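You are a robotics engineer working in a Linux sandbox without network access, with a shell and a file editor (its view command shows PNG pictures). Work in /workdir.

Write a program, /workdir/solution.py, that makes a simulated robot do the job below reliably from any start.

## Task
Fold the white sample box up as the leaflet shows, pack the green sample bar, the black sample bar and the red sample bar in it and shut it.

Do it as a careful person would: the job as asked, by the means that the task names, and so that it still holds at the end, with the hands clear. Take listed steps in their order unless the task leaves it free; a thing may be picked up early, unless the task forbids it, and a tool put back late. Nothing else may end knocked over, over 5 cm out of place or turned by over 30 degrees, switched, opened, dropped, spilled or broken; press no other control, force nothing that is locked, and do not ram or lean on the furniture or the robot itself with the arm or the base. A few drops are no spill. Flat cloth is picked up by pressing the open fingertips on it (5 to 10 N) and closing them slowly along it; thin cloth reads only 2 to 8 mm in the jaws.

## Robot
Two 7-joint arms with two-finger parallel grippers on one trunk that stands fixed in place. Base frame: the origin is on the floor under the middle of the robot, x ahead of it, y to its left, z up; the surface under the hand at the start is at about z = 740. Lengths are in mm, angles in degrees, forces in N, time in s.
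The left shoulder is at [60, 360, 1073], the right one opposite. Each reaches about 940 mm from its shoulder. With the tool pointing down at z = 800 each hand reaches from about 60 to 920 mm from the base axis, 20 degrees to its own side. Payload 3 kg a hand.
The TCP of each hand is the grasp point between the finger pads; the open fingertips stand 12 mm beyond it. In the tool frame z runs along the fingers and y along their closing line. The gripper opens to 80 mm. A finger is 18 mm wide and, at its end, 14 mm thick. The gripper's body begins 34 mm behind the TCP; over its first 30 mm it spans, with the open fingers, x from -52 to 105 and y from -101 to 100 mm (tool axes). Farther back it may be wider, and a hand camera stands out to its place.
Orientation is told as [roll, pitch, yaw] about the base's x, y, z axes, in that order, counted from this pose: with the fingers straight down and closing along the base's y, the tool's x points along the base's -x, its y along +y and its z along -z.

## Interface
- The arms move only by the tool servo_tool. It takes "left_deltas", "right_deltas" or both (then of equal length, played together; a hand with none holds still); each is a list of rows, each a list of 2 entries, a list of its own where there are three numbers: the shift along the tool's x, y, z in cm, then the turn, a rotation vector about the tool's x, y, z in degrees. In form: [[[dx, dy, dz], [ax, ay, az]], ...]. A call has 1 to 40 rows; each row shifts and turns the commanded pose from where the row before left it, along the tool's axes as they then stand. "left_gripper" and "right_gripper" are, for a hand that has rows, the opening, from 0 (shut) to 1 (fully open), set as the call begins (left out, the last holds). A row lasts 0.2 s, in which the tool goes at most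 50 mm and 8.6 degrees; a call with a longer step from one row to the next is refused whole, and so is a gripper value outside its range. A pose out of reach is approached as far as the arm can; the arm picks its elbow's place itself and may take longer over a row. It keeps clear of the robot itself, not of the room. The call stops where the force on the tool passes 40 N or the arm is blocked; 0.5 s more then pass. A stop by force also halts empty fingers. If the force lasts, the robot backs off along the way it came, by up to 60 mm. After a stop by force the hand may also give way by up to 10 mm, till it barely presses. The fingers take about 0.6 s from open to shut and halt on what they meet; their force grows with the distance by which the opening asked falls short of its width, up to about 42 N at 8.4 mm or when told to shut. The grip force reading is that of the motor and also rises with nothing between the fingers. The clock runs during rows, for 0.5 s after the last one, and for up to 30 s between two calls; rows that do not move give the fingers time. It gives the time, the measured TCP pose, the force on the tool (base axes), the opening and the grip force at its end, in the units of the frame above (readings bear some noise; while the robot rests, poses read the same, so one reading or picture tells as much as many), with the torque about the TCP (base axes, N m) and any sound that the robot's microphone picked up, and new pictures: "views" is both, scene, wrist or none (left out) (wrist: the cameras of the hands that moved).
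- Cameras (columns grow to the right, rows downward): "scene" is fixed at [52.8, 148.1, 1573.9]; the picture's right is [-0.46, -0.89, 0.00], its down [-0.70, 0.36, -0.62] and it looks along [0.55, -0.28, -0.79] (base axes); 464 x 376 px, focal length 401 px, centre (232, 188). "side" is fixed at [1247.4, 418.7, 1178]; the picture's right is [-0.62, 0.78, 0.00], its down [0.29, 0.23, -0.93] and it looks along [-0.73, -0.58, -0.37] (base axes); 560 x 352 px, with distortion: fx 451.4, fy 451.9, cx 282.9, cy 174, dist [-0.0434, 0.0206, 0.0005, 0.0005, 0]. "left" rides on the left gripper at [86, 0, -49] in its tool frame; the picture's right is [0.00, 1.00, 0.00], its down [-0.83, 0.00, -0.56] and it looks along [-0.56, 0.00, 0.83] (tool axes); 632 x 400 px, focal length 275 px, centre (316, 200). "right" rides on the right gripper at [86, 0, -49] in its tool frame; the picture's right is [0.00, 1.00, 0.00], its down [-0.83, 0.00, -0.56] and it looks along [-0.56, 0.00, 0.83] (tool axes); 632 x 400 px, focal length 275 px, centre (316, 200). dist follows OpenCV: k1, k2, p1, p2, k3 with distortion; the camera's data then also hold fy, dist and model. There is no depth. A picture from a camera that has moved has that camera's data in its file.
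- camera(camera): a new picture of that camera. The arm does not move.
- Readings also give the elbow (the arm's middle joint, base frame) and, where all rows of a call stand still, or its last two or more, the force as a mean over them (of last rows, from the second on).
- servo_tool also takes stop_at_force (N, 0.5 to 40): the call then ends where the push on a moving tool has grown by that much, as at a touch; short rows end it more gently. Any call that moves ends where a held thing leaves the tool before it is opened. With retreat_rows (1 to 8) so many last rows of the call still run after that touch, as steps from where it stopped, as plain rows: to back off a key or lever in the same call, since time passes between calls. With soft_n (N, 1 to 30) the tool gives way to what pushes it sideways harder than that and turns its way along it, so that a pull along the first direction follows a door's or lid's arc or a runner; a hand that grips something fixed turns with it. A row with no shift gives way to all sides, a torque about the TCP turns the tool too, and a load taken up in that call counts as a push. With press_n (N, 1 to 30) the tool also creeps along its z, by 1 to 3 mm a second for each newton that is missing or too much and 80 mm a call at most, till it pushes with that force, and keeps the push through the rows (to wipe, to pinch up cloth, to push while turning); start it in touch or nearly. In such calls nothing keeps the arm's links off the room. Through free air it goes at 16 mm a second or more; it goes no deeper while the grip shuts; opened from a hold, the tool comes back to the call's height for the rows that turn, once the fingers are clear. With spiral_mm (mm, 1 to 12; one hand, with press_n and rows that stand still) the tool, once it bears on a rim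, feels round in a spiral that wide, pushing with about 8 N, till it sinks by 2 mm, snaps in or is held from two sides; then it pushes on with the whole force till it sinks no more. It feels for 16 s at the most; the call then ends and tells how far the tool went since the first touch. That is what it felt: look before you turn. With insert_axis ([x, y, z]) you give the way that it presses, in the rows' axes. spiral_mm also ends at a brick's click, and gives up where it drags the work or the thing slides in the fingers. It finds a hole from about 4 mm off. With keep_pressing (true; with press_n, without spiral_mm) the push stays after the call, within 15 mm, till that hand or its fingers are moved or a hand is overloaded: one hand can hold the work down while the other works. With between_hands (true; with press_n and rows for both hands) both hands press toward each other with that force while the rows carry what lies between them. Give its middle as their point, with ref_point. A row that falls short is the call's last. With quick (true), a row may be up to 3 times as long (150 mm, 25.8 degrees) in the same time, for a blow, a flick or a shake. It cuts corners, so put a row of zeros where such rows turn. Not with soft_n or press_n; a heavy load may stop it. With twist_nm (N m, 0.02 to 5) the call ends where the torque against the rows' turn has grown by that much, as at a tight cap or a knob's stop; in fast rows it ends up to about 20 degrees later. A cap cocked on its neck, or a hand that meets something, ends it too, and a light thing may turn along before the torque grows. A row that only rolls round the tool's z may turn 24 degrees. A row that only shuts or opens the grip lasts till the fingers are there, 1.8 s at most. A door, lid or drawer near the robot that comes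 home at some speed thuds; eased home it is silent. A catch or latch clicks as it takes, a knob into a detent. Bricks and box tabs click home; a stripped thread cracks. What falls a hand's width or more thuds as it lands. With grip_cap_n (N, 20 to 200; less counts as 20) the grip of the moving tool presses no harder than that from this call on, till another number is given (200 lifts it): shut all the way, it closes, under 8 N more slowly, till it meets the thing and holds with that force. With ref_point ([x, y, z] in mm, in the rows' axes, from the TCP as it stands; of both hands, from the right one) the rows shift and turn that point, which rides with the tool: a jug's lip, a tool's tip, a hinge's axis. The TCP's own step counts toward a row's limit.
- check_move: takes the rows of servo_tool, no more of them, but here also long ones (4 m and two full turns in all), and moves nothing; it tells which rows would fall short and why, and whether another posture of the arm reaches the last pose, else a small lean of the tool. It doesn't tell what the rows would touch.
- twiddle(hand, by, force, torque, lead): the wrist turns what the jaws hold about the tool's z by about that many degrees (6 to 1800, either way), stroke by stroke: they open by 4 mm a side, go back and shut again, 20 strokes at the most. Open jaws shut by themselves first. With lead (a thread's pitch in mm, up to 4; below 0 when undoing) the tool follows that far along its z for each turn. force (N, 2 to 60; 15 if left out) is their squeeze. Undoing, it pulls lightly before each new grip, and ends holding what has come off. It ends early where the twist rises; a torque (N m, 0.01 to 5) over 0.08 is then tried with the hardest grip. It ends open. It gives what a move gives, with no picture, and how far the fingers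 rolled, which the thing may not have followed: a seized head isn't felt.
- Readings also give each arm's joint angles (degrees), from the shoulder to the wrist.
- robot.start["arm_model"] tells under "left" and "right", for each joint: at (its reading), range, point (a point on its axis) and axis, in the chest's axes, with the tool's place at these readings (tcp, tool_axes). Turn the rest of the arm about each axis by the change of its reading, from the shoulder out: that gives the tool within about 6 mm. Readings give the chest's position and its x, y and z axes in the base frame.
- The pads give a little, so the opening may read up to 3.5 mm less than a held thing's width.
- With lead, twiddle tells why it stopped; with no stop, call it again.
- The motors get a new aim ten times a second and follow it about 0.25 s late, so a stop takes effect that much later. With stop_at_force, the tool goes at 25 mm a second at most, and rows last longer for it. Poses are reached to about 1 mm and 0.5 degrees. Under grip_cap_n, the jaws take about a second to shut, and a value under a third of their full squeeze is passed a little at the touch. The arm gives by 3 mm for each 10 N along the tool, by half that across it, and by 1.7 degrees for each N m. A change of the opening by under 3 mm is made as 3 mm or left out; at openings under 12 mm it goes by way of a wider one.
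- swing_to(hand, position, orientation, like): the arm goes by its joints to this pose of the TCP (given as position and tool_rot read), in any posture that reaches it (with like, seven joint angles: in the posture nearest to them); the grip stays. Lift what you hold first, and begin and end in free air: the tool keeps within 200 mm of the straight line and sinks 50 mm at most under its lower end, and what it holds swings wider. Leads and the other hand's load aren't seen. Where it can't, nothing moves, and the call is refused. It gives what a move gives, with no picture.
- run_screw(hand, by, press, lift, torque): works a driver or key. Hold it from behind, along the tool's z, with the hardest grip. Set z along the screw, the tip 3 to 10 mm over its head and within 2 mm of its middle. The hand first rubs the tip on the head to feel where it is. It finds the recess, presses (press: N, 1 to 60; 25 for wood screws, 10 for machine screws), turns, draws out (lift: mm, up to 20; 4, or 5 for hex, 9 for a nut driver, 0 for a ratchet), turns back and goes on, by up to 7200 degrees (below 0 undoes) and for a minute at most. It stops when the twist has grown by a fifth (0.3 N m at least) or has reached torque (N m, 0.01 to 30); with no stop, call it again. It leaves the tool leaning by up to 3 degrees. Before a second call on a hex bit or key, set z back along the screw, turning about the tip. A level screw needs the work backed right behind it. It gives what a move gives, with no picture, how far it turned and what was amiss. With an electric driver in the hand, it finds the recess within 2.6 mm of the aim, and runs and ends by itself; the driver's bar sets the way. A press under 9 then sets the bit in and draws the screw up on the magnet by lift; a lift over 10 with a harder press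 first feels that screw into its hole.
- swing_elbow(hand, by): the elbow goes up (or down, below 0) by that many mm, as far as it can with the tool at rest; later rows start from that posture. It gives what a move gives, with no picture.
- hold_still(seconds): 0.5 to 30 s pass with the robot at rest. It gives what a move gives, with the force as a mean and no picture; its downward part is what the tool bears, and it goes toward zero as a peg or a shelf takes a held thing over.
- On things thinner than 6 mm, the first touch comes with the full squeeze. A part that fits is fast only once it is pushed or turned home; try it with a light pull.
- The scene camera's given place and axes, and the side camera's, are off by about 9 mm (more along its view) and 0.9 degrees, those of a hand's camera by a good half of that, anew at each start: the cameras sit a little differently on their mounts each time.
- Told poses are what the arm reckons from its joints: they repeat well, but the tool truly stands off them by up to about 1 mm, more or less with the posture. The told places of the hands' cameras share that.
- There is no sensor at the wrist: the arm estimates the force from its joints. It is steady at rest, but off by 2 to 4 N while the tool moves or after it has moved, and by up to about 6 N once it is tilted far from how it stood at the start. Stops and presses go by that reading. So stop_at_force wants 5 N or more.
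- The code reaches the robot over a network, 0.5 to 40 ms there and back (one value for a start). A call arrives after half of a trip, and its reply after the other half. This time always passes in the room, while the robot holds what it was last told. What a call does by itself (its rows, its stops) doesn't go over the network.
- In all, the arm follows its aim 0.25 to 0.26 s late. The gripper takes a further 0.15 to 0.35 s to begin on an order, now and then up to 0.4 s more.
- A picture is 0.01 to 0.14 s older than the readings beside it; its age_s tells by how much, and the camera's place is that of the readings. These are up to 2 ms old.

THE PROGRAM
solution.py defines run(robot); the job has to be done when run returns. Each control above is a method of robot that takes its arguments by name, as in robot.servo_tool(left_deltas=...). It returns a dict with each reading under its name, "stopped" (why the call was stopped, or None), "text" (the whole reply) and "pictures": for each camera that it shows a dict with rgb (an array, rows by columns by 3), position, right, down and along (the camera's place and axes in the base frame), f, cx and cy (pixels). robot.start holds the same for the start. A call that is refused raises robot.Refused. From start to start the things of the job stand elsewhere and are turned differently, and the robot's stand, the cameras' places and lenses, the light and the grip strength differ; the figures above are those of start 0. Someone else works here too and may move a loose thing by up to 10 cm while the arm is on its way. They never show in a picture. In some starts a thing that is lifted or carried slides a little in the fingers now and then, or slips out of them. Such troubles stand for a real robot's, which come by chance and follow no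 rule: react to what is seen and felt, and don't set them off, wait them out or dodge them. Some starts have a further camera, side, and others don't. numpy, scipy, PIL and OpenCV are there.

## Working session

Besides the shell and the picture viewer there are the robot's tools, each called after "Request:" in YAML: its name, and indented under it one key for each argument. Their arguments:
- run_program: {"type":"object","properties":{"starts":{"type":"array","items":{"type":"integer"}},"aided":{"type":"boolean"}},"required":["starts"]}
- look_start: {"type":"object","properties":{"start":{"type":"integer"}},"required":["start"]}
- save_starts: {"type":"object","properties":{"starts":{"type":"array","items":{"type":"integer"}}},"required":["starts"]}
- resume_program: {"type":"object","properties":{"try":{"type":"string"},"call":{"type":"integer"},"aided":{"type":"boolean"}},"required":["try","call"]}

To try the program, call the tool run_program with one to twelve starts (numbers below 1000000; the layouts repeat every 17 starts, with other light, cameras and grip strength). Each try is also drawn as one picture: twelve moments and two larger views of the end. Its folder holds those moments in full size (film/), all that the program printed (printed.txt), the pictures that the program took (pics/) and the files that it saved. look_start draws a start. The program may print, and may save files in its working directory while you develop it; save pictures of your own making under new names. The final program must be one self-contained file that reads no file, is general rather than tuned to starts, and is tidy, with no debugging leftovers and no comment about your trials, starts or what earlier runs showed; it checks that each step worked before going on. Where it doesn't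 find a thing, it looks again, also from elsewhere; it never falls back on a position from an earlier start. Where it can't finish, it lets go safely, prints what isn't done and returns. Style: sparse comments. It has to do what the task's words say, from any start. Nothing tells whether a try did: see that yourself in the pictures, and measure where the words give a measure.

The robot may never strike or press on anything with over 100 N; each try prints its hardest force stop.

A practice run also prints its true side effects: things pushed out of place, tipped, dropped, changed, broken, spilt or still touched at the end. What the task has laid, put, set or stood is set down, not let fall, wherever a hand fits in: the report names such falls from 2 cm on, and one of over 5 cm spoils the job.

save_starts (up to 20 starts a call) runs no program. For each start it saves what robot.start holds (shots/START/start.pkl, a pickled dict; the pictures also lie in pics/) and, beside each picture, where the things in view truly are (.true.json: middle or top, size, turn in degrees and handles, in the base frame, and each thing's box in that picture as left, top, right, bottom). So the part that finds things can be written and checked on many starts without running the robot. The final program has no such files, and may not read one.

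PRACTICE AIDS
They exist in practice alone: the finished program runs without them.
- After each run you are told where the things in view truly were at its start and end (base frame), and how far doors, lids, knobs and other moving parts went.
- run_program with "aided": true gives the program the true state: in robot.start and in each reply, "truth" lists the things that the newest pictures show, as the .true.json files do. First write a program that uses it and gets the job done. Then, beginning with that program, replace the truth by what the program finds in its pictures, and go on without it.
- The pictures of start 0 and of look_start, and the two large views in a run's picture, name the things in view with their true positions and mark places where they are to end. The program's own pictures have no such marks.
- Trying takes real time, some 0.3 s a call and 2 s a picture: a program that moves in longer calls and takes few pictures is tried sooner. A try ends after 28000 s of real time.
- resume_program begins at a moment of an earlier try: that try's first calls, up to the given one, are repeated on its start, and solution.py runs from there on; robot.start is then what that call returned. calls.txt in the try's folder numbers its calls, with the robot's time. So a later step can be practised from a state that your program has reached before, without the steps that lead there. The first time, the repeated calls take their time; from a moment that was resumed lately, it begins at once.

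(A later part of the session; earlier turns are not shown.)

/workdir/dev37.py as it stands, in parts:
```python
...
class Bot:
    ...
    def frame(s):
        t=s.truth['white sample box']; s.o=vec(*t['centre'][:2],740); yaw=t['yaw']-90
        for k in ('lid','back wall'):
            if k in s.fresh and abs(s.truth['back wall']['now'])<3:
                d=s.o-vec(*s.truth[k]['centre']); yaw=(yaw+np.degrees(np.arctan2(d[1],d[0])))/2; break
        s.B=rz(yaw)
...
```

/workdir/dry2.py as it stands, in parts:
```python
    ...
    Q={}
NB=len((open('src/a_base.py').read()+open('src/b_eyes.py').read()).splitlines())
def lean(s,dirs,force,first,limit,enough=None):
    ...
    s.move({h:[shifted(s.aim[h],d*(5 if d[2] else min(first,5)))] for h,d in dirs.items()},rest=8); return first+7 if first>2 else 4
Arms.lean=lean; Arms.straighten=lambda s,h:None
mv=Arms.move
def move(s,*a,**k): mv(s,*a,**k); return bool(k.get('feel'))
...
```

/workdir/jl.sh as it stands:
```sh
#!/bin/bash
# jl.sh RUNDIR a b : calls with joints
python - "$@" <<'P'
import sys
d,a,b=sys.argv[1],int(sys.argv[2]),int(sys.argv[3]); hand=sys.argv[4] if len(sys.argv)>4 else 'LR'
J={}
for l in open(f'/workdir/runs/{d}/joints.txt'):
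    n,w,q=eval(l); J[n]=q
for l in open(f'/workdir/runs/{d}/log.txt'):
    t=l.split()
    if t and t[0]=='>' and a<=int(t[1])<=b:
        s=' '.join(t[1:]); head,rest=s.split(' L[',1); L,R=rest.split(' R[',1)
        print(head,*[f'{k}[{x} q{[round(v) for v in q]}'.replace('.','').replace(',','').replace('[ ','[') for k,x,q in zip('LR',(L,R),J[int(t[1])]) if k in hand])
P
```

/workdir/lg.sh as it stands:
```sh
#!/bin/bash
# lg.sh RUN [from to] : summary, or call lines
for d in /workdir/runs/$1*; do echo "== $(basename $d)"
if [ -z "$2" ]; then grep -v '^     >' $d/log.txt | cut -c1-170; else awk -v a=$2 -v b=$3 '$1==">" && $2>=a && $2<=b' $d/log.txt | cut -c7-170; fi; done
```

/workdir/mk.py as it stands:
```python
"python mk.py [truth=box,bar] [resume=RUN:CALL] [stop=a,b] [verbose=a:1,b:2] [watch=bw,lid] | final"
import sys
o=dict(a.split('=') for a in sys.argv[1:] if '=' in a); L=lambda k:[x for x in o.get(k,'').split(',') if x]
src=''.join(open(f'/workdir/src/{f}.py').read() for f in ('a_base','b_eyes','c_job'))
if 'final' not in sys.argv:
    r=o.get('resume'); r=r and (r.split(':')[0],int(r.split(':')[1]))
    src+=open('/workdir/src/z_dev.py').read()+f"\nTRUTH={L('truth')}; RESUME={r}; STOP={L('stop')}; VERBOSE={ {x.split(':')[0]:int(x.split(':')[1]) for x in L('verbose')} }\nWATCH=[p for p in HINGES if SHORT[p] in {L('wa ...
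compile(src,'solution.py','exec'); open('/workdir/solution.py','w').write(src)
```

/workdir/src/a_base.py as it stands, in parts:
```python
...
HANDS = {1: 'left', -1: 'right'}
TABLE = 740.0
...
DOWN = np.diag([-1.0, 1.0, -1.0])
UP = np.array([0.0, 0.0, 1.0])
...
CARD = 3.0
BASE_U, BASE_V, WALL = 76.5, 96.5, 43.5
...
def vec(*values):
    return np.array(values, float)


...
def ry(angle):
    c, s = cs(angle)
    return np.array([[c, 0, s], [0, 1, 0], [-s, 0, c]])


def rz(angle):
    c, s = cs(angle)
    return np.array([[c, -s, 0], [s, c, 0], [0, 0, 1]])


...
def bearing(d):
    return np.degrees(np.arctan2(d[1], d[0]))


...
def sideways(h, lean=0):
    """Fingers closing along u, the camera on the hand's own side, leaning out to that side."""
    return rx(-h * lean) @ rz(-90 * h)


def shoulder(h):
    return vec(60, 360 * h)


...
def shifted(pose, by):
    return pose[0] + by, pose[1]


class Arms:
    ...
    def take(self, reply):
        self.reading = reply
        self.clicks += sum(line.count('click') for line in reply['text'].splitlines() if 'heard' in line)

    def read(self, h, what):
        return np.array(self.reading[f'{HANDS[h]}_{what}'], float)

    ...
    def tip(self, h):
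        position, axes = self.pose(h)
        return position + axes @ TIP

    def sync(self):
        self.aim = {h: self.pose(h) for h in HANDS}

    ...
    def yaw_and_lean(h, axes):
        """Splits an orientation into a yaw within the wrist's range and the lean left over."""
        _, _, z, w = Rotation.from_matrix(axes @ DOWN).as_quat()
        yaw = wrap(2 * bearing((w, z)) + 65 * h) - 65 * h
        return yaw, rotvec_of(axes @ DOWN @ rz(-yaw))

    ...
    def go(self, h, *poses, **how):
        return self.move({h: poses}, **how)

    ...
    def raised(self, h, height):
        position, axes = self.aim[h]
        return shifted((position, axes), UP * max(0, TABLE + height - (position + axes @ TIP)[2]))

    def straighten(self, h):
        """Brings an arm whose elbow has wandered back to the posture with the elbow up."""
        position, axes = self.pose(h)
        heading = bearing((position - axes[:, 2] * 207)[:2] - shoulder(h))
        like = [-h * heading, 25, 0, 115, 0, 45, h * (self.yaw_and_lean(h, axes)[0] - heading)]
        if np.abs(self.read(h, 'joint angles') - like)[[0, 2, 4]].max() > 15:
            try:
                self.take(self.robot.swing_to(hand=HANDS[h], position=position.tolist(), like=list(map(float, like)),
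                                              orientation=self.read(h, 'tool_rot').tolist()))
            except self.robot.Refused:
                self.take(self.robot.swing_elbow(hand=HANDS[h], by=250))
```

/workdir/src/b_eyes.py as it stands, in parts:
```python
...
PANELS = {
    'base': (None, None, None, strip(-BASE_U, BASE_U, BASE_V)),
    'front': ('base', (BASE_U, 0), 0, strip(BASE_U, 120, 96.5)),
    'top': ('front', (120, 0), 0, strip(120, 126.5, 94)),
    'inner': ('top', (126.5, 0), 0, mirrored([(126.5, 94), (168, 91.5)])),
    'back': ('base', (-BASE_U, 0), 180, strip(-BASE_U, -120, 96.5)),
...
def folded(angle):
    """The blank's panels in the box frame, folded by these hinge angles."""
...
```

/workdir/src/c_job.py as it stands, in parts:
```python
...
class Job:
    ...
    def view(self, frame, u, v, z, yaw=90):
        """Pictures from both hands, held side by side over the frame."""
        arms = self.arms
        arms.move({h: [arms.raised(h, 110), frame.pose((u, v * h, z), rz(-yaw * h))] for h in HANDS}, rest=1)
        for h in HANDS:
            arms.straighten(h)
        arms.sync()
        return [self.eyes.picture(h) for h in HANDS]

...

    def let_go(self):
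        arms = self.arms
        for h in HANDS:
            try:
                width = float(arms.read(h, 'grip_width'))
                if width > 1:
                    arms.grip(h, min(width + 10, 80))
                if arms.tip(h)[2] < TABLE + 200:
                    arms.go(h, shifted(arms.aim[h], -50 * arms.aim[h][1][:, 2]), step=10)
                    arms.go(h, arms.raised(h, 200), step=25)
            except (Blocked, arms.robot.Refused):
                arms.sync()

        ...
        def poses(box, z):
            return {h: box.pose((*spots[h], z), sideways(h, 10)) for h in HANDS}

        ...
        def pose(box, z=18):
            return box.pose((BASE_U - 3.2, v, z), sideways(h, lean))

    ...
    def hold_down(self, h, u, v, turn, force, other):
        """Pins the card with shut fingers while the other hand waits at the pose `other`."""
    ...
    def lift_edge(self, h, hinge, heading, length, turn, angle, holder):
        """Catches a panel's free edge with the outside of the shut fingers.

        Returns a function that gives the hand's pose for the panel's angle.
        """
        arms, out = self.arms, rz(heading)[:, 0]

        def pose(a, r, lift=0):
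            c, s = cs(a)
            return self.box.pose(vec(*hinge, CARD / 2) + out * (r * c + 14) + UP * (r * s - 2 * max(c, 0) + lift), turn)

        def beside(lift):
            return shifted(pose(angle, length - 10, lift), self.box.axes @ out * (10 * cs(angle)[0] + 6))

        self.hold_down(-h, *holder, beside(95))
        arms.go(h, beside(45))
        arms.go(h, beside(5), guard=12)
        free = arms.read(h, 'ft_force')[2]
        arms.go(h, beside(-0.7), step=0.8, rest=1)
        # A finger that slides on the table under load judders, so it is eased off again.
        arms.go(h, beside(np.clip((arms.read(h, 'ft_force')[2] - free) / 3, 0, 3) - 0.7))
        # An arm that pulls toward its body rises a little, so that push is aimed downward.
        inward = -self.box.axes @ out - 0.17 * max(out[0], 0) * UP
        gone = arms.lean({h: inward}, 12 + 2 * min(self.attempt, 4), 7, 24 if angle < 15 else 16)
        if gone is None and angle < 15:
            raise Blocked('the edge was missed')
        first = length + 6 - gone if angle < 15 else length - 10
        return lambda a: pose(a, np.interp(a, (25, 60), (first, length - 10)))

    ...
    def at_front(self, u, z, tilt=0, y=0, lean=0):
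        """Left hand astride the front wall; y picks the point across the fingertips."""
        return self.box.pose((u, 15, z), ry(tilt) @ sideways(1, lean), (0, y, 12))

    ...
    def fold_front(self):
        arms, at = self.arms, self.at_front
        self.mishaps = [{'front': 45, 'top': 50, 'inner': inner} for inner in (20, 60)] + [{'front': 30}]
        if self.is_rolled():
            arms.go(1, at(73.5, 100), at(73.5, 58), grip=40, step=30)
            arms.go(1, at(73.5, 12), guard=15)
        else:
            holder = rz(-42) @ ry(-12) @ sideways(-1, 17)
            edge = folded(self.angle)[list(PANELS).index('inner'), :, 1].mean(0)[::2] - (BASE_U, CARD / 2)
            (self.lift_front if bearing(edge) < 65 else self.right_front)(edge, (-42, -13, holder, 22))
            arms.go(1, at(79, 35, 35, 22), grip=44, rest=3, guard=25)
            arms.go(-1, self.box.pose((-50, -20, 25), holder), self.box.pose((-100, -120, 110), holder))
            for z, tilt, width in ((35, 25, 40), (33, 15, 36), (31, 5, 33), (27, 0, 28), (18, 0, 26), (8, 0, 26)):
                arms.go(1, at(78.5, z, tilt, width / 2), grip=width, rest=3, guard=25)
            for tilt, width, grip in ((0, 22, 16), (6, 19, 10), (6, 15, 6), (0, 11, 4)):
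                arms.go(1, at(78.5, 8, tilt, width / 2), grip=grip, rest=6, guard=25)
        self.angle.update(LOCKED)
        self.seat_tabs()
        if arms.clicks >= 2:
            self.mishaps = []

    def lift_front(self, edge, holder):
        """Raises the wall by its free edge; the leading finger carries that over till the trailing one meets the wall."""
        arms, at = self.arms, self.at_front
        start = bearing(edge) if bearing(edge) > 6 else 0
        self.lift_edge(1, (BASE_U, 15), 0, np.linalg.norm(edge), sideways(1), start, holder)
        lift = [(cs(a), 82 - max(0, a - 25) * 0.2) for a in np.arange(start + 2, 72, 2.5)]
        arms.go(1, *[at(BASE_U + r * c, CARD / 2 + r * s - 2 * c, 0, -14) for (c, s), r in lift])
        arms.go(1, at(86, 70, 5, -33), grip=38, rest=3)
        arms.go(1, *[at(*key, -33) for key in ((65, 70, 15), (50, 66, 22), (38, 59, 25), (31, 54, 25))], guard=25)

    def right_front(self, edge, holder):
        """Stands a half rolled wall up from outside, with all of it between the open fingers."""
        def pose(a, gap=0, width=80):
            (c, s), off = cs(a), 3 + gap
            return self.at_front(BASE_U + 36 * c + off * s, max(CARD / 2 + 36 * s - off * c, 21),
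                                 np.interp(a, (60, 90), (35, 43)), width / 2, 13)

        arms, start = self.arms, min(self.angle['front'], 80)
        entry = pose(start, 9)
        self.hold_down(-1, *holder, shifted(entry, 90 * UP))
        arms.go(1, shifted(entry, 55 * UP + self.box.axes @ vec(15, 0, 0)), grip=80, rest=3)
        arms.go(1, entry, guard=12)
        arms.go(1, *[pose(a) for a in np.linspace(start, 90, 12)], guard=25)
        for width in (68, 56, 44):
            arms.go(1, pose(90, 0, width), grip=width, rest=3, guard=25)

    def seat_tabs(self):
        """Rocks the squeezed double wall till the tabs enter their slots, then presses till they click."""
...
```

```bash
cd /workdir && python - <<'P'
p='src/c_job.py'; s=open(p).read()
a=s.index("            holder = rz(-42) @ ry(-12) @ sideways(-1, 17)\n"); b=s.index("            for z, tilt, width in ((35, 25, 40)")
s=s[:a]+"""            edge = folded(self.angle)[list(PANELS).index('inner'), :, 1].mean(0)[::2] - (BASE_U, CARD / 2)
            if bearing(edge) < 65:
                self.lift_front(edge)
            else:
                self.right_front()
"""+s[b:]
s=s.replace("def lift_front(self, edge, holder):","def lift_front(self, edge):")
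s=s.replace("""        start = bearing(edge) if bearing(edge) > 6 else 0
        self.lift_edge(1, (BASE_U, 15), 0, np.linalg.norm(edge), sideways(1), start, holder)
""","""        start, holder = bearing(edge) if bearing(edge) > 6 else 0, rz(-42) @ ry(-12) @ sideways(-1, 17)
        self.lift_edge(1, (BASE_U, 15), 0, np.linalg.norm(edge), sideways(1), start, (-42, -13, holder, 22))
""")
s=s.replace("""(38, 59, 25), (31, 54, 25))], guard=25)
""","""(38, 59, 25), (31, 54, 25))], guard=25)
        arms.go(1, at(79, 35, 35, 22), grip=44, rest=3, guard=25)
        arms.go(-1, self.box.pose((-50, -20, 25), holder), self.box.pose((-100, -120, 110), holder))
""")
s=s.replace("def right_front(self, edge, holder):","def right_front(self):")
s=s.replace("self.hold_down(-1, *holder, shifted(entry, 90 * UP))","self.hold_down(-1, -165, -20, sideways(-1, 6), 18, shifted(entry, 90 * UP))")
s=s.replace("""            arms.go(1, pose(90, 0, width), grip=width, rest=3, guard=25)
""","""            arms.go(1, pose(90, 0, width), grip=width, rest=3, guard=25)
        arms.go(1, self.at_front(79, 35, 35, 22), rest=1, guard=25)
""")
s=s.replace("""        arms.move({h: [arms.raised(h, 110), frame.pose((u, v * h, z), rz(-yaw * h))] for h in HANDS}, rest=1)
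        for h in HANDS:
            arms.straighten(h)
        arms.sync()
""","""        poses = {h: frame.pose((u, v * h, z), rz(-yaw * h)) for h in HANDS}
        try:
            arms.move({h: [arms.raised(h, 110), poses[h]] for h in HANDS}, rest=1)
        except Blocked:
            self.let_go()
        for h in HANDS:
            arms.straighten(h, poses[h])
        arms.sync()
""")
s=s.replace("""                if arms.tip(h)[2] < TABLE + 200:
                    arms.go(h, shifted(arms.aim[h], -50 * arms.aim[h][1][:, 2]), step=10)
                    arms.go(h, arms.raised(h, 200), step=25)
""","""                if arms.tip(h)[2] < TABLE + clear:
                    back = shifted(arms.aim[h], -50 * arms.aim[h][1][:, 2])
                    arms.go(h, shifted(arms.aim[h], 8 * UP), back, step=10)
                    arms.go(h, arms.raised(h, clear), step=25)
""")
s=s.replace("""    def let_go(self):
        arms = self.arms
""","""    def let_go(self):
        arms, clear = self.arms, 200 if self.locked else 105
""")
open(p,'w').write(s)
p='src/a_base.py'; s=open(p).read()
a=s.index("    def straighten(self, h):")
s=s[:a]+'''    def straighten(self, h, pose):
        """Swings an arm to the pose with its elbow up, if it has fallen short or its elbow has wandered."""
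        position, axes = pose
        heading = bearing((position - axes[:, 2] * 207)[:2] - shoulder(h))
        like = vec(-h * heading, 25, 0, 115, 0, 45, h * (self.yaw_and_lean(h, axes)[0] - heading))
        if (np.abs(self.read(h, 'joint angles') - like)[[0, 2, 4]].max() > 15
                or np.linalg.norm(self.read(h, 'position') - position) > 15):
            orientation = Rotation.from_matrix(axes @ DOWN).as_euler('xyz', degrees=True)
            try:
                self.take(self.robot.swing_to(hand=HANDS[h], position=position.tolist(),
                                              orientation=orientation.tolist(), like=like.tolist()))
            except self.robot.Refused:
                self.take(self.robot.swing_elbow(hand=HANDS[h], by=250))
'''
open(p,'w').write(s)
p='dry2.py'; s=open(p).read()
s=s.replace("Arms.straighten=lambda s,h:None","Arms.straighten=lambda s,h,p:None")
open(p,'w').write(s)
P
python dry2.py 3,16 8 50,51,60;  python mk.py resume=043_start3:190 stop=creasing verbose=front:2 watch=fw,wt,iw
```

```text
  slide green [790. -53.] [760. -63.]
start 3 time 634 calls 250
   ('ng up a side', 'arm') (168, (('l7', 'fore'), 'slide_box', 194))
   ('ng up a side', 'hh') (7, ('l7-body', 'fold_over', 286))
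   ('e front wall', 'card') (-1, ('body-iw', 'fold_front', 384))
   ('ng up a wing', 'arm') (184, (('l7', 'fore'), 'fold_over', 286))
  slide green [813. 100.] [773. 100.]
  slide red [ 770. -251.] [ 770. -221.]
start 16 time 651 calls 257
   ('ng up a side', 'arm') (179, (('l7', 'fore'), 'drag', 215))
   ('ng up a side', 'hh') (7, ('l7-body', 'fold_over', 286))
   ('e front wall', 'arm') (170, (('fore', 'l7'), 'view', 49))
   ('e front wall', 'card') (-1, ('body-iw', 'fold_front', 384))
   ('he back wall', 'reach') (-3, ((1, [-44.0, -43.0, 64.0, 173.0, 90.0, 75.0, -143.0]), 'pinch_front', 226))
```

Request:
resume_program:
  try: "043_start3"
  call: 190
  aided: true

```text
start 3: the program ran to its end; ended at 538 s after 72 calls; force stops 0; side effects: none; picture: runs/051_start3/film.png
truly, at the start (base frame, mm): white sample box middle [585.0, -228.0, 741.0], turned 55.0 degrees; green sample bar middle [790.0, -53.0, 749.0], turned -70.0 degrees; white sample box inside top [583.0, -227.0, 743.0], turned 55.0 degrees; black sample bar middle [812.0, -158.0, 749.0], turned 30.0 degrees; red sample bar middle [776.0, -380.0, 749.0], turned 96.0 degrees; sample box leaflet middle [499.0, -542.0, 873.0], turned 178.0 degrees; white sample box left side middle [517.0, -325.0, 741.0], turned to 0.0 degrees (shut 90.0, open 0.0); white sample box left front ear middle [599.0, -382.0, 741.0], turned to -0.0 degrees (shut 90.0, open 0.0); white sample box left back ear middle [437.0, -269.0, 741.0], turned to 0.0 degrees (shut 90.0, open 0.0); white sample box left lid wing middle [364.0, -206.0, 741.0], turned to 0.0 degrees (shut 90.0, open 0.0); white sample box right lid wing middle [487.0, -28.0, 741.0], turned to 0.0 degrees (shut 90.0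, open 0.0); white sample box front wall middle [665.0, -284.0, 741.0], turned to -0.0 degrees (shut 90.0, open 0.0); white sample box back wall middle [504.0, -172.0, 741.0], turned to -0.0 degrees (shut 90.0, open 0.0); white sample box wall top middle [686.0, -299.0, 741.0], turned to -0.0 degrees (shut 90.0, open 0.0); white sample box inner wall middle [706.0, -312.0, 741.0], turned to 0.0 degrees (shut 90.0, open 0.0); white sample box right back ear middle [572.0, -76.0, 741.0], turned to 0.0 degrees (shut 90.0, open 0.0)
truly, at the end (base frame, mm): white sample box middle [501.0, -99.0, 742.0], turned 89.0 degrees; green sample bar middle [790.0, -53.0, 749.0], turned -70.0 degrees; white sample box inside top [499.0, -99.0, 743.0], turned 89.0 degrees; black sample bar middle [812.0, -158.0, 749.0], turned 30.0 degrees; red sample bar middle [776.0, -380.0, 749.0], turned 96.0 degrees; white sample box left side middle [499.0, -196.0, 763.0], turned to 88.6 degrees (shut 90.0, open 0.0); white sample box right side middle [502.0, -2.0, 763.0], turned to 88.6 degrees (shut 90.0, open 0.0); white sample box right back ear middle [424.0, -24.0, 764.0], turned to 77.9 degrees (shut 90.0, open 0.0); white sample box left back ear middle [422.0, -171.0, 764.0], turned to 79.3 degrees (shut 90.0, open 0.0); white sample box right front ear middle [575.0, -30.0, 764.0], turned to 89.5 degrees (shut 90.0, open 0.0); white sample box wall top middle [574.0, -100.0, 785.0], turned to 80.8 degrees (shut 90.0, open 0.0); white sample box inner wall middle [570.0, -100.0, 765.0], turned to 98.1 degrees (shut 90.0, open 0.0); white sample box front wall middle [577.0, -100.0, 763.0], turned to 89.4 degrees (shut 90.0, open 0.0); white sample box back wall middle [402.0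, -97.0, 742.0], turned to -1.1 degrees (shut 90.0, open 0.0); white sample box right lid wing middle [309.0, 13.0, 742.0], turned to 0.1 degrees (shut 90.0, open 0.0); white sample box left lid wing middle [305.0, -204.0, 742.0], turned to 0.1 degrees (shut 90.0, open 0.0)
truly, parts that move: white sample box left side turns from 90 (shut) to 0 (open) degrees: 0 at the start, 0 to 88.6 on the way, 88.6 at the end; white sample box left front ear turns from 90 (shut) to 0 (open) degrees: -0 at the start, -0 to 81.6 on the way, 81.6 at the end; white sample box left back ear turns from 90 (shut) to 0 (open) degrees: 0 at the start, 0 to 79.3 on the way, 79.3 at the end; white sample box left lid wing turns from 90 (shut) to 0 (open) degrees: 0 at the start, 0 to 0.1 on the way, 0.1 at the end; white sample box right lid wing turns from 90 (shut) to 0 (open) degrees: 0 at the start, 0 to 0.1 on the way, 0.1 at the end; white sample box front wall turns from 90 (shut) to 0 (open) degrees: -0 at the start, -0 to 89.9 on the way, 89.4 at the end; white sample box back wall turns from 90 (shut) to 0 (open) degrees: -0 at the start, -4.5 to 3.6 on the way, -1.1 at the end; white sample box wall top turns from 90 (shut) to 0 (open) degrees: -0 at the start, -0 to 80.8 on the way, 80.8 at the end
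NOT DONE rolling over the front wall dev stop
```

```bash
cd /workdir && ./lg.sh 051; ./lg.sh 051 205 270 | sed 's/R\[.*g0 fw/fw/' | cut -c1-110; ./lg.sh 043_start15 | tail -8; ./lg.sh 043_start16 | tail -30
```

```text
== 051_start3
196 449s survey 0 (505,-96,-1) fw=52 wt=51 iw=60 lf=4 s+=82 fe+=83 be+=78 s-=82 fe-=82 be-=79 ERR wt+32 iw-33 fe++19 fe-+6 cpu43
   ! 219 stopped in row 3 (left hand): the held thing left the tool; the comman
262 538s the front wall 1 (501,-99,-1) fw=89 wt=81 iw=98 s+=89 fe+=90 s-=89 fe-=85 ERR wt+20 cpu12
NOT DONE rolling over the front wall dev stop
== 051_start3
 206 right_front L[76. 14. 45.] F[ 0. -0. 2.] g80 fw=52 wt=51 iw=60 box[-0. -0.]
 208 right_front L[52. 15. 67.] F[5. 1. 2.] g80 fw=78 wt=45 iw=56 box[-1. -0.]
 210 right_front L[56. 15. 62.] F[2. 0. 2.] g68 fw=79 wt=45 iw=56 box[-1. -0.]
 212 right_front L[59. 15. 58.] F[ 3. -1. 1.] g57 fw=81 wt=44 iw=56 box[-1. -0.]
 214 right_front L[64. 15. 54.] F[ 3. -1. 1.] g44 fw=81 wt=43 iw=55 box[-1. -0.]
 216 right_front L[61. 15. 49.] F[ 2. -1. 1.] g44 fw=80 wt=43 iw=56 box[-1. -0.]
 218 fold_front L[60. 15. 45.] F[2. 0. 1.] g39 fw=86 wt=37 iw=66 box[-1. -0.]
 220 fold_front L[61. 14. 40.] F[1. 0. 1.] g35 fw=83 wt=43 iw=68 box[-5. -0.]
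 222 fold_front L[61. 14. 39.] F[-0. -1. 3.] g35 fw=83 wt=43 iw=69 box[-5. -0.]
 224 fold_front L[61. 15. 33.] F[-3. 0. 2.] g32 fw=85 wt=47 iw=81 box[-5. -0.]
 226 fold_front L[64. 15. 27.] F[-3. -1. -0.] g29 fw=87 wt=58 iw=88 box[-5. -0.]
 228 fold_front L[65. 15. 18.] F[-0. 1. 1.] g26 fw=88 wt=67 iw=91 box[-5. -0.]
 230 fold_front L[65. 15. 7.] F[-2. 1. 0.] g26 fw=88 wt=70 iw=93 box[-5. -0.]
 232 fold_front L[67. 15. 7.] F[-3. 1. 0.] g16 fw=89 wt=72 iw=100 box[-5. -0.]
 234 fold_front L[67. 14. 7.] F[-4. -1. -0.] g13 fw=89 wt=71 iw=103 box[-4. -1.]
 236 fold_front L[69. 14. 6.] F[-4. -3. -0.] g10 fw=90 wt=71 iw=110 box[-4. -1.]
 238 fold_front L[70. 14. 6.] F[-6. -2. -0.] g9 fw=90 wt=71 iw=109 box[-3. -1.]
 240 seat_tabs L[74. 15. 12.] F[1. 1. 0.] g30 fw=90 wt=70 iw=108 box[-3. -1.]
 242 seat_tabs L[70. 13. 11.] F[-7. 0. 1.] g9 fw=90 wt=71 iw=109 box[-3. -2.]
 244 seat_tabs L[71. 13. 11.] F[-10. 4. 12.] g9 fw=90 wt=75 iw=106 box[-3. -2.]
 246 seat_tabs L[74. 15. 10.] F[ 1. 0. -1.] g34 fw=90 wt=75 iw=104 box[-3. -2.]
 248 seat_tabs L[63. 16. 89.] F[ 0. -1. -1.] g34 fw=90 wt=75 iw=104 box[-3. -2.]
 250 seat_tabs L[63. 15. 90.] F[ 0. -0. -0.] g0 fw=90 wt=75 iw=103 box[-3. -2.]
 252 seat_tabs L[62. 15. 52.] F[ 1. -0. 0.] g0 fw=90 wt=76 iw=103 box[-3. -2.]
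 254 seat_tabs L[62. 15. 47.] F[-2. 1. 6.] g0 fw=89 wt=78 iw=100 box[-3. -2.]
 256 seat_tabs L[62. 15. 45.] F[-4. 3. 12.] g0 fw=89 wt=81 iw=98 box[-3. -2.] heard: click, click
 258 seat_tabs L[62. 15. 61.] F[ 0. 0. -1.] g0 fw=89 wt=81 iw=98 box[-3. -3.]
 260 view L[-51. 135. 279.] F[ 1. -0. -0.] g0 fw=89 wt=81 iw=98 box[-4. -3.]
152 369s the front wall 1 (499,4,-0) fw=88 wt=52 iw=20 ERR wt-53 iw-19 
rolling over the front wall: the edge was missed
174 407s the front wall 2 (495,3,-1)  ERR wt-54 iw-22 
rolling over the front wall: the edge was missed
197 446s the front wall 3 (491,2,-1) fw=91 ERR wt-53 iw-20 
rolling over the front wall: the edge was missed
219 482s the front wall 4 (486,1,-1)  ERR wt-49 iw-23 
NOT DONE rolling over the front wall it did not work after several tries
turning in an ear: stopped in row 3 (left hand): the force on the tool passed its limit at 40 N (the readings are from after the stop); the commanded pose is now the meas
120 305s in an ear 1 (506,54,-0)   
132 340s in an ear 2 (506,55,-0) s-=74 fe-=81  
   ! 145 stopped in row 2 (right hand): the force on the tool passed its limit 
      left [686.  69. 753.] [ 30.  51.  -6.  90.   7.  38. -69.] [-0.  1. -0.] [ 0.  1. -0.]
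      right [461.  41. 759.] [ 53.  36. -13. 125. -60.   3.  53.] [-2.  2.  6.] [-1.  2.  0.]
rolling over the front wall: stopped in row 2 (right hand): the force on the tool passed its limit at 40 N (the readings are from after the stop); the commanded pose is n
154 380s the front wall 1 (504,56,-0)   
196 454s the front wall 2 (505,56,0) fw=89 wt=82 iw=97 s+=89 fe+=90 s-=89 fe-=90  
205 473s a back ear 0 (579,57,-0)   
219 503s a back ear 1 (578,57,0) be+=91  
233 533s a back ear 1 (579,57,0) be-=92  
   ! 242 stopped in row 2 (left hand): the force on the tool passed its limit a
      left [262.  69. 753.] [ 52.  20.   0. 160. -12.   0. -25.] [0. 2. 1.] [-2.  1. -1.]
      right [412.  10. 759.] [  71.   33.  -25.  130.   84.   33. -166.] [-1.  0.  6.] [-3.  0.  0.]
folding up the flap: stopped in row 2 (left hand): the force on the tool passed its limit at 58 N (the readings are from after the stop); the commanded pose is now the me
252 564s up the flap 1 (580,57,0)   
   ! 262 stopped in row 3 (left hand): the force on the tool passed its limit a
      left [268.  73. 752.] [ 49.  20.   0. 160. -19.   1. -22.] [ 1. -0.  1.] [0. 3. 0.]
      right [412.   8. 759.] [  55.   30.   -8.  130.   77.   26. -164.] [ 0. -0.  4.] [-2.  2.  1.]
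folding up the flap: stopped in row 3 (left hand): the force on the tool passed its limit at 45 N (the readings are from after the stop); the commanded pose is now the me
272 595s up the flap 2 (581,56,0)   
folding up the flap: out of reach
284 619s up the flap 3 (580,55,0)   
   ! 294 stopped in row 3 (left hand): the force on the tool passed its limit a
      left [266.  68. 752.] [ 48.  20.   2. 159. -24.   1. -17.] [0. 1. 1.] [-0.  1.  1.]
      right [415.   8. 759.] [   5.   37.   37.  137.   23.    4. -128.] [-2.  1.  6.] [-3.  1.  1.]
folding up the flap: stopped in row 3 (left hand): the force on the tool passed its limit at 40 N (the readings are from after the stop); the commanded pose is now the me
304 651s up the flap 4 (581,54,0)   
NOT DONE folding up the flap it did not work after several tries
```

```bash
cd /workdir && python mk.py resume=043_start16:233
```

```text
(no output)
```

Request:
resume_program:
  try: "043_start16"
  call: 233
  aided: true

```text
start 16: the program ran to its end; ended at 1035 s after 230 calls; force stops 3, the hardest at 40 N; side effects: none; picture: runs/052_start16/film.png
truly, at the start (base frame, mm): white sample box middle [564.0, -153.0, 741.0], turned 74.0 degrees; green sample bar middle [813.0, 100.0, 749.0], turned -174.0 degrees; white sample box inside top [562.0, -153.0, 743.0], turned 74.0 degrees; black sample bar middle [791.0, -93.0, 749.0], turned -171.0 degrees; red sample bar middle [770.0, -251.0, 749.0], turned -24.0 degrees; white sample box right back ear middle [502.0, -13.0, 741.0], turned to 0.0 degrees (shut 90.0, open 0.0); sample box leaflet middle [617.0, -417.0, 873.0], turned 179.0 degrees; white sample box right lid wing middle [406.0, 4.0, 741.0], turned to 0.0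 degrees (shut 90.0, open 0.0); white sample box left side middle [532.0, -267.0, 741.0], turned to 0.0 degrees (shut 90.0, open 0.0); white sample box right side middle [596.0, -40.0, 741.0], turned to 0.0 degrees (shut 90.0, open 0.0); white sample box left back ear middle [438.0, -240.0, 741.0], turned to 0.0 degrees (shut 90.0, open 0.0); white sample box left front ear middle [628.0, -294.0, 741.0], turned to -0.0 degrees (shut 90.0, open 0.0); white sample box back wall middle [469.0, -127.0, 741.0], turned to -0.0 degrees (shut 90.0, open 0.0); white sample box lid middle [380.0, -101.0, 741.0], turned to 0.0 degrees (shut 90.0, open 0.0); white sample box front wall middle [658.0, -180.0, 741.0], turned to -0.0 degrees (shut 90.0, open 0.0); white sample box left lid wing middle [348.0, -205.0, 741.0], turned to 0.0 degrees (shut 90.0, open 0.0)
truly, at the end (base frame, mm): white sample box middle [549.0, 56.0, 741.0], turned 90.0 degrees; green sample bar middle [546.0, 116.0, 752.0], turned 90.0 degrees; white sample box inside top [547.0, 56.0, 743.0], turned 90.0 degrees; black sample bar middle [544.0, -5.0, 752.0], turned -90.0 degrees; red sample bar middle [543.0, 56.0, 752.0], turned 90.0 degrees; white sample box wall top middle [622.0, 56.0, 785.0], turned to 79.7 degrees (shut 90.0, open 0.0); white sample box left lid wing middle [546.0, -37.0, 765.0], turned to 87.4 degrees (shut 90.0, open 0.0); white sample box left side middle [549.0, -41.0, 763.0], turned to 89.4 degrees (shut 90.0, open 0.0); white sample box right lid wing middle [546.0, 149.0, 765.0], turned to 87.4 degrees (shut 90.0, open 0.0); white sample box right side middle [549.0, 153.0, 763.0], turned to 89.4 degrees (shut 90.0, open 0.0); white sample box left front ear middle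 [622.0, -13.0, 763.0], turned to 89.5 degrees (shut 90.0, open 0.0); white sample box right front ear middle [622.0, 126.0, 763.0], turned to 89.5 degrees (shut 90.0, open 0.0); white sample box lid middle [544.0, 56.0, 781.0], turned to 92.2 degrees (shut 90.0, open 0.0); white sample box inner wall middle [619.0, 56.0, 765.0], turned to 99.2 degrees (shut 90.0, open 0.0); white sample box left back ear middle [476.0, -16.0, 763.0], turned to 91.2 degrees (shut 90.0, open 0.0); white sample box front wall middle [626.0, 56.0, 763.0], turned to 89.4 degrees (shut 90.0, open 0.0)
truly, parts that move: white sample box right back ear turns from 90 (shut) to 0 (open) degrees: 0 at the start, -1 to 155.1 on the way, 90.6 at the end; white sample box right lid wing turns from 90 (shut) to 0 (open) degrees: 0 at the start, -0.2 to 92.8 on the way, 87.4 at the end; white sample box left side turns from 90 (shut) to 0 (open) degrees: 0 at the start, 0 to 132.8 on the way, 89.4 at the end; white sample box right side turns from 90 (shut) to 0 (open) degrees: 0 at the start, -0.5 to 134.7 on the way, 89.4 at the end; white sample box left back ear turns from 90 (shut) to 0 (open) degrees: 0 at the start, 0 to 156.5 on the way, 91.2 at the end; white sample box left front ear turns from 90 (shut) to 0 (open) degrees: -0 at the start, -0 to 139.6 on the way, 89.5 at the end; white sample box back wall turns from 90 (shut) to 0 (open) degrees: -0 at the start, -1 to 90.6 on the way, 90.6 at the end; white sample box lid turns from 90 (shut) to 0 (open) degrees: 0 at the start, -0.5 to 92.2 on the way, 92.2 at the end
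DONE 1035
```

```bash
cd /workdir && ./lg.sh 052
```

```text
== 052_start16
236 534s survey 0 (579,57,0) fw=89 wt=81 iw=98 s+=89 fe+=90 be+=91 s-=89 fe-=90 be-=92  
   ! 246 stopped in row 4 (left hand): the force on the tool passed its limit a
      left [261.  72. 752.] [ 53.  19.  -0. 161.  -8.   0. -28.] [0. 1. 1.] [-2.  1.  0.]
      right [411.   9. 759.] [  52.   30.   -6.  130.   76.   25. -164.] [-1.  0.  6.] [-3.  0.  0.]
folding up the flap: stopped in row 4 (left hand): the force on the tool passed its limit at 40 N (the readings are from after the stop); the commanded pose is now the me
254 566s up the flap 1 (580,56,0)   
278 626s up the flap 2 (583,50,-1) lf=98  
296 666s up a wing 1 (583,50,-1) w+=47  
313 703s up a wing 1 (584,48,-2) w-=45  
322 722s the back wall 0 (544,56,0)   
337 763s the back wall 1 (543,57,0) bw=36  
   leaflets [(array([ 827., -323.]), 0, np.float64(0.84)), (array([ 932., -293.]), 1, np.float64(1.0))] (array([ 830., -324.]), -1)
344 778s the back wall 1 (543,57,0)   
   bar error 344 black [-4.  0.  0.  0.] [791.0, -93.0, 749.0] 0
packing the green bar: no bar under the finger
356 802s the green bar 1 (543,57,0)   
   bar error 356 green [-4. -0.  0.  0.] [860.0, 31.0, 749.0] 0
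   bar error 356 black [-4. -0.  0.  0.] [791.0, -93.0, 749.0] 0
366 824s the green bar 2 (543,57,0)   
   bar error 366 black [-4. -0.  0.  1.] [791.0, -93.0, 749.0] 0
376 844s the green bar 3 (543,57,0)   
   bar error 376 black [-4. -0.  0.  1.] [791.0, -93.0, 749.0] 0
390 872s the green bar 4 (544,56,0)   
   bar error 390 black [-4. -0.  0.  0.] [791.0, -93.0, 749.0] 0
   bar error 390 black [-4. -0.  0.  0.] [791.0, -93.0, 749.0] 0
404 901s the black bar 1 (544,56,0)   
412 921s the red bar 1 (544,56,0)   
422 945s the red bar 2 (544,56,0)   
435 974s the red bar 3 (544,56,0)   
453 1011s the lid 1 (548,56,0) bw=89 lid=76 w+=87 w-=87 ERR lf+20 w-+8 cpu8
463 1035s the lid 2 (549,56,0) lid=92 lf=65 ERR w+-8 w--7 
DONE 1035
```

View /workdir/runs/052_start16/film.png

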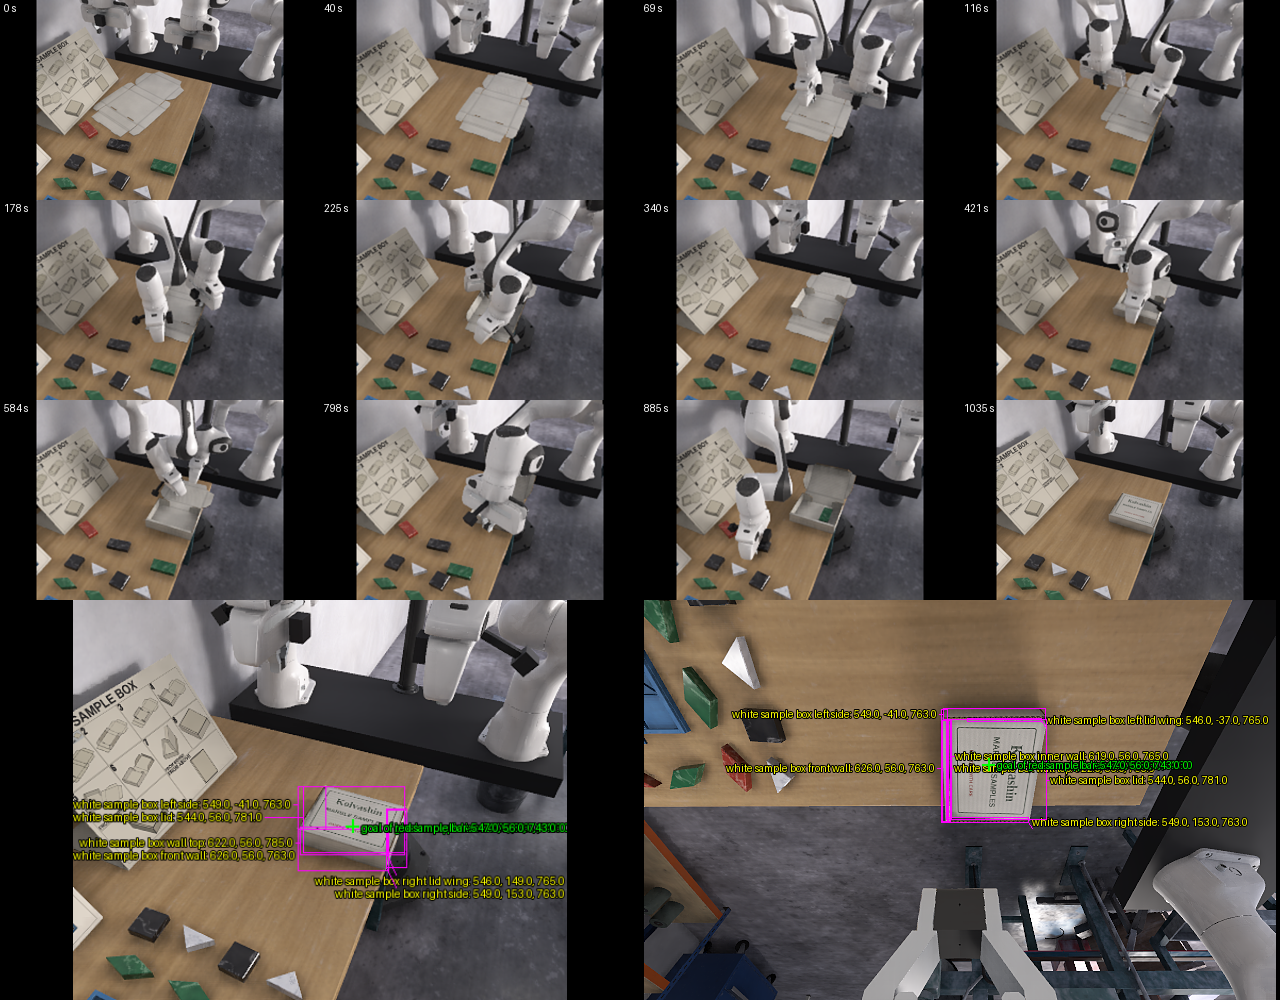

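```bash
cd /workdir && ./jl.sh 052_start16 237 247; ./jl.sh 052_start16 255 272 L
```

```text
237 hold_down L[-320 17 94] F[-0 1 2] g0 q[46 -3 10 165 1 18 -35] R[-170 -66 105] F[0 1 2] g0 q[39 12 4 141 55 26 -147]
238 hold_down L[-320 17 95] F[-1 1 1] g0 q[46 -3 10 165 1 19 -35] R[-171 -41 14] F[0 2 3] g0 q[45 29 1 131 72 22 -162]
239 hold_down L[-320 17 95] F[-1 1 1] g0 q[46 -3 10 165 1 19 -35] R[-171 -41 7] F[-2 1 12] g0 q[49 30 -2 130 75 24 -163]
240 hold_down L[-320 17 95] F[-1 1 1] g0 q[46 -3 10 165 1 19 -35] R[-171 -41 7] F[-5 0 19] g0 q[51 30 -4 130 75 24 -164]
241 hold_down L[-320 17 95] F[-1 1 1] g0 q[46 -3 10 165 1 19 -35] R[-171 -41 7] F[-6 -1 25] g0 q[53 30 -6 130 76 25 -164]
242 lift_edge L[-320 17 45] F[1 2 1] g0 q[46 9 7 163 -8 8 -28] R[-171 -41 7] F[-7 -1 26] g0 q[53 30 -6 130 76 25 -164]
243 lift_edge L[-320 17 5] F[0 2 1] g0 q[53 18 0 161 -8 1 -28] R[-171 -41 7] F[-6 -0 25] g0 q[53 30 -6 130 76 25 -164]
244 lift_edge L[-320 17 0] F[-1 2 4] g0 q[53 19 0 161 -8 0 -28] R[-171 -41 7] F[-6 -1 25] g0 q[53 30 -6 130 76 25 -164]
245 lift_edge L[-320 17 0] F[-1 2 4] g0 q[53 19 0 161 -8 0 -28] R[-171 -41 7] F[-6 -1 25] g0 q[53 30 -6 130 76 25 -164]
246 lift_edge L[-318 17 0] F[0 1 1] g0 q[53 19 0 161 -8 0 -28] R[-170 -42 8] F[-1 0 6] g0 q[52 30 -6 130 76 25 -164]
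247 let_go L[-318 17 50] F[1 0 -1] g0 q[48 7 6 164 -5 9 -31] R[-170 -42 8] F[-2 -0 6] g0 q[52 30 -6 130 76 25 -164]
255 hold_down L[-319 16 95] F[-0 3 0] g0 q[45 -3 11 165 1 18 -35]
256 hold_down L[-319 16 95] F[-1 2 -0] g0 q[45 -3 11 164 2 18 -36]
257 hold_down L[-319 16 95] F[-1 2 -0] g0 q[45 -3 11 164 2 18 -36]
258 hold_down L[-319 16 95] F[-0 1 0] g0 q[45 -3 11 164 2 18 -36]
259 hold_down L[-319 16 95] F[-0 1 0] g0 q[45 -3 11 164 2 18 -36]
260 lift_edge L[-320 16 45] F[0 2 1] g0 q[45 9 8 163 -9 8 -28]
261 lift_edge L[-320 16 5] F[-0 1 1] g0 q[51 18 1 161 -14 1 -24]
262 lift_edge L[-319 15 0] F[-2 1 3] g0 q[52 20 0 160 -14 0 -24]
263 lift_edge L[-319 15 0] F[-2 1 3] g0 q[52 20 0 160 -14 0 -24]
264 lift_edge L[-312 16 0] F[1 1 3] g0 q[51 20 0 160 -14 1 -25]
265 lift_edge L[-311 15 0] F[-4 1 4] g0 q[50 20 1 159 -14 1 -25]
266 lift_edge L[-310 16 1] F[-8 1 5] g0 q[50 20 1 159 -14 1 -25]
267 lift_edge L[-308 16 0] F[-11 2 6] g0 q[49 20 1 159 -14 1 -26]
268 lift_edge L[-307 16 0] F[-15 3 6] g0 q[49 20 2 159 -14 2 -26]
269 lift_edge L[-307 16 0] F[-15 3 6] g0 q[48 20 2 159 -14 2 -26]
270 fold_flap L[-263 16 19] F[-5 1 2] g0 q[79 21 -22 159 17 -3 42]
271 fold_flap L[-239 16 7] F[-2 1 2] g0 q[72 24 -18 156 16 -4 40]
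272 fold_flap L[-239 16 7] F[-1 1 2] g0 q[72 24 -18 156 16 -4 40]
```

```bash
cd /workdir && python - <<'P'
p='src/c_job.py'; s=open(p).read()
old=s[s.index("        # A finger that slides on the table under load judders"):s.index("        # An arm that pulls toward its body")]
s=s.replace(old,"""        # A finger that slides on the table judders, so it is set just clear of where it has felt it.
        lift = np.interp(arms.read(h, 'ft_force')[2] - free, (0, 2, 8), (0, 1.3, 3))
        arms.go(h, beside(lift + 2), beside(lift - 0.7), step=1.4)
""")
open(p,'w').write(s)
P
python mk.py resume=043_start16:233 stop=raising
```

```text
(no output)
```

Request:
resume_program:
  try: "043_start16"
  call: 233
  aided: true

```text
start 16: the program ran to its end; ended at 674 s after 62 calls; force stops 0; side effects: none; picture: runs/053_start16/film.png
truly, at the start (base frame, mm): white sample box middle [564.0, -153.0, 741.0], turned 74.0 degrees; green sample bar middle [813.0, 100.0, 749.0], turned -174.0 degrees; white sample box inside top [562.0, -153.0, 743.0], turned 74.0 degrees; black sample bar middle [791.0, -93.0, 749.0], turned -171.0 degrees; red sample bar middle [770.0, -251.0, 749.0], turned -24.0 degrees; white sample box right back ear middle [502.0, -13.0, 741.0], turned to 0.0 degrees (shut 90.0, open 0.0); sample box leaflet middle [617.0, -417.0, 873.0], turned 179.0 degrees; white sample box right lid wing middle [406.0, 4.0, 741.0], turned to 0.0 degrees (shut 90.0, open 0.0); white sample box left side middle [532.0, -267.0, 741.0], turned to 0.0 degrees (shut 90.0, open 0.0); white sample box right side middle [596.0, -40.0, 741.0], turned to 0.0 degrees (shut 90.0, open 0.0); white sample box left back ear middle [438.0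, -240.0, 741.0], turned to 0.0 degrees (shut 90.0, open 0.0); white sample box left front ear middle [628.0, -294.0, 741.0], turned to -0.0 degrees (shut 90.0, open 0.0); white sample box back wall middle [469.0, -127.0, 741.0], turned to -0.0 degrees (shut 90.0, open 0.0); white sample box lid middle [380.0, -101.0, 741.0], turned to 0.0 degrees (shut 90.0, open 0.0); white sample box front wall middle [658.0, -180.0, 741.0], turned to -0.0 degrees (shut 90.0, open 0.0); white sample box left lid wing middle [348.0, -205.0, 741.0], turned to 0.0 degrees (shut 90.0, open 0.0)
truly, at the end (base frame, mm): white sample box middle [584.0, 49.0, 742.0], turned 88.0 degrees; green sample bar middle [813.0, 100.0, 749.0], turned -174.0 degrees; white sample box inside top [582.0, 49.0, 743.0], turned 88.0 degrees; black sample bar middle [791.0, -93.0, 749.0], turned -171.0 degrees; red sample bar middle [770.0, -251.0, 749.0], turned -24.0 degrees; white sample box left side middle [581.0, -48.0, 763.0], turned to 88.6 degrees (shut 90.0, open 0.0); white sample box right back ear middle [514.0, 124.0, 764.0], turned to 90.8 degrees (shut 90.0, open 0.0); white sample box left back ear middle [509.0, -21.0, 764.0], turned to 91.7 degrees (shut 90.0, open 0.0); white sample box right side middle [588.0, 146.0, 763.0], turned to 88.6 degrees (shut 90.0, open 0.0); white sample box wall top middle [658.0, 47.0, 785.0], turned to 80.9 degrees (shut 90.0, open 0.0); white sample box right lid wing middle [394.0, 159.0, 753.0], turned to 46.9 degrees (shut 90.0, open 0.0); white sample box left lid wing middle [386.0, -48.0, 753.0], turned to 43.1 degrees (shut 90.0, open 0.0); white sample box inner wall middle [654.0, 47.0, 764.0], turned to 98.0 degrees (shut 90.0, open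 0.0); white sample box back wall middle [486.0, 53.0, 742.0], turned to -0.0 degrees (shut 90.0, open 0.0); white sample box front wall middle [661.0, 46.0, 763.0], turned to 89.4 degrees (shut 90.0, open 0.0); white sample box lid middle [393.0, 56.0, 741.0], turned to 0.0 degrees (shut 90.0, open 0.0)
truly, parts that move: white sample box right back ear turns from 90 (shut) to 0 (open) degrees: 0 at the start, 0 to 90.9 on the way, 90.8 at the end; white sample box right lid wing turns from 90 (shut) to 0 (open) degrees: 0 at the start, -0.2 to 93.3 on the way, 46.9 at the end; white sample box left side turns from 90 (shut) to 0 (open) degrees: 0 at the start, 0 to 88.6 on the way, 88.6 at the end; white sample box right side turns from 90 (shut) to 0 (open) degrees: 0 at the start, 0 to 88.6 on the way, 88.6 at the end; white sample box left back ear turns from 90 (shut) to 0 (open) degrees: 0 at the start, 0 to 91.7 on the way, 91.7 at the end; white sample box left front ear turns from 90 (shut) to 0 (open) degrees: -0 at the start, -0 to -0 on the way, -0 at the end; white sample box back wall turns from 90 (shut) to 0 (open) degrees: -0 at the start, -0.1 to -0 on the way, -0 at the end; white sample box lid turns from 90 (shut) to 0 (open) degrees: 0 at the start, 0 to 0.1 on the way, 0 at the end
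NOT DONE folding up a wing dev stop
```

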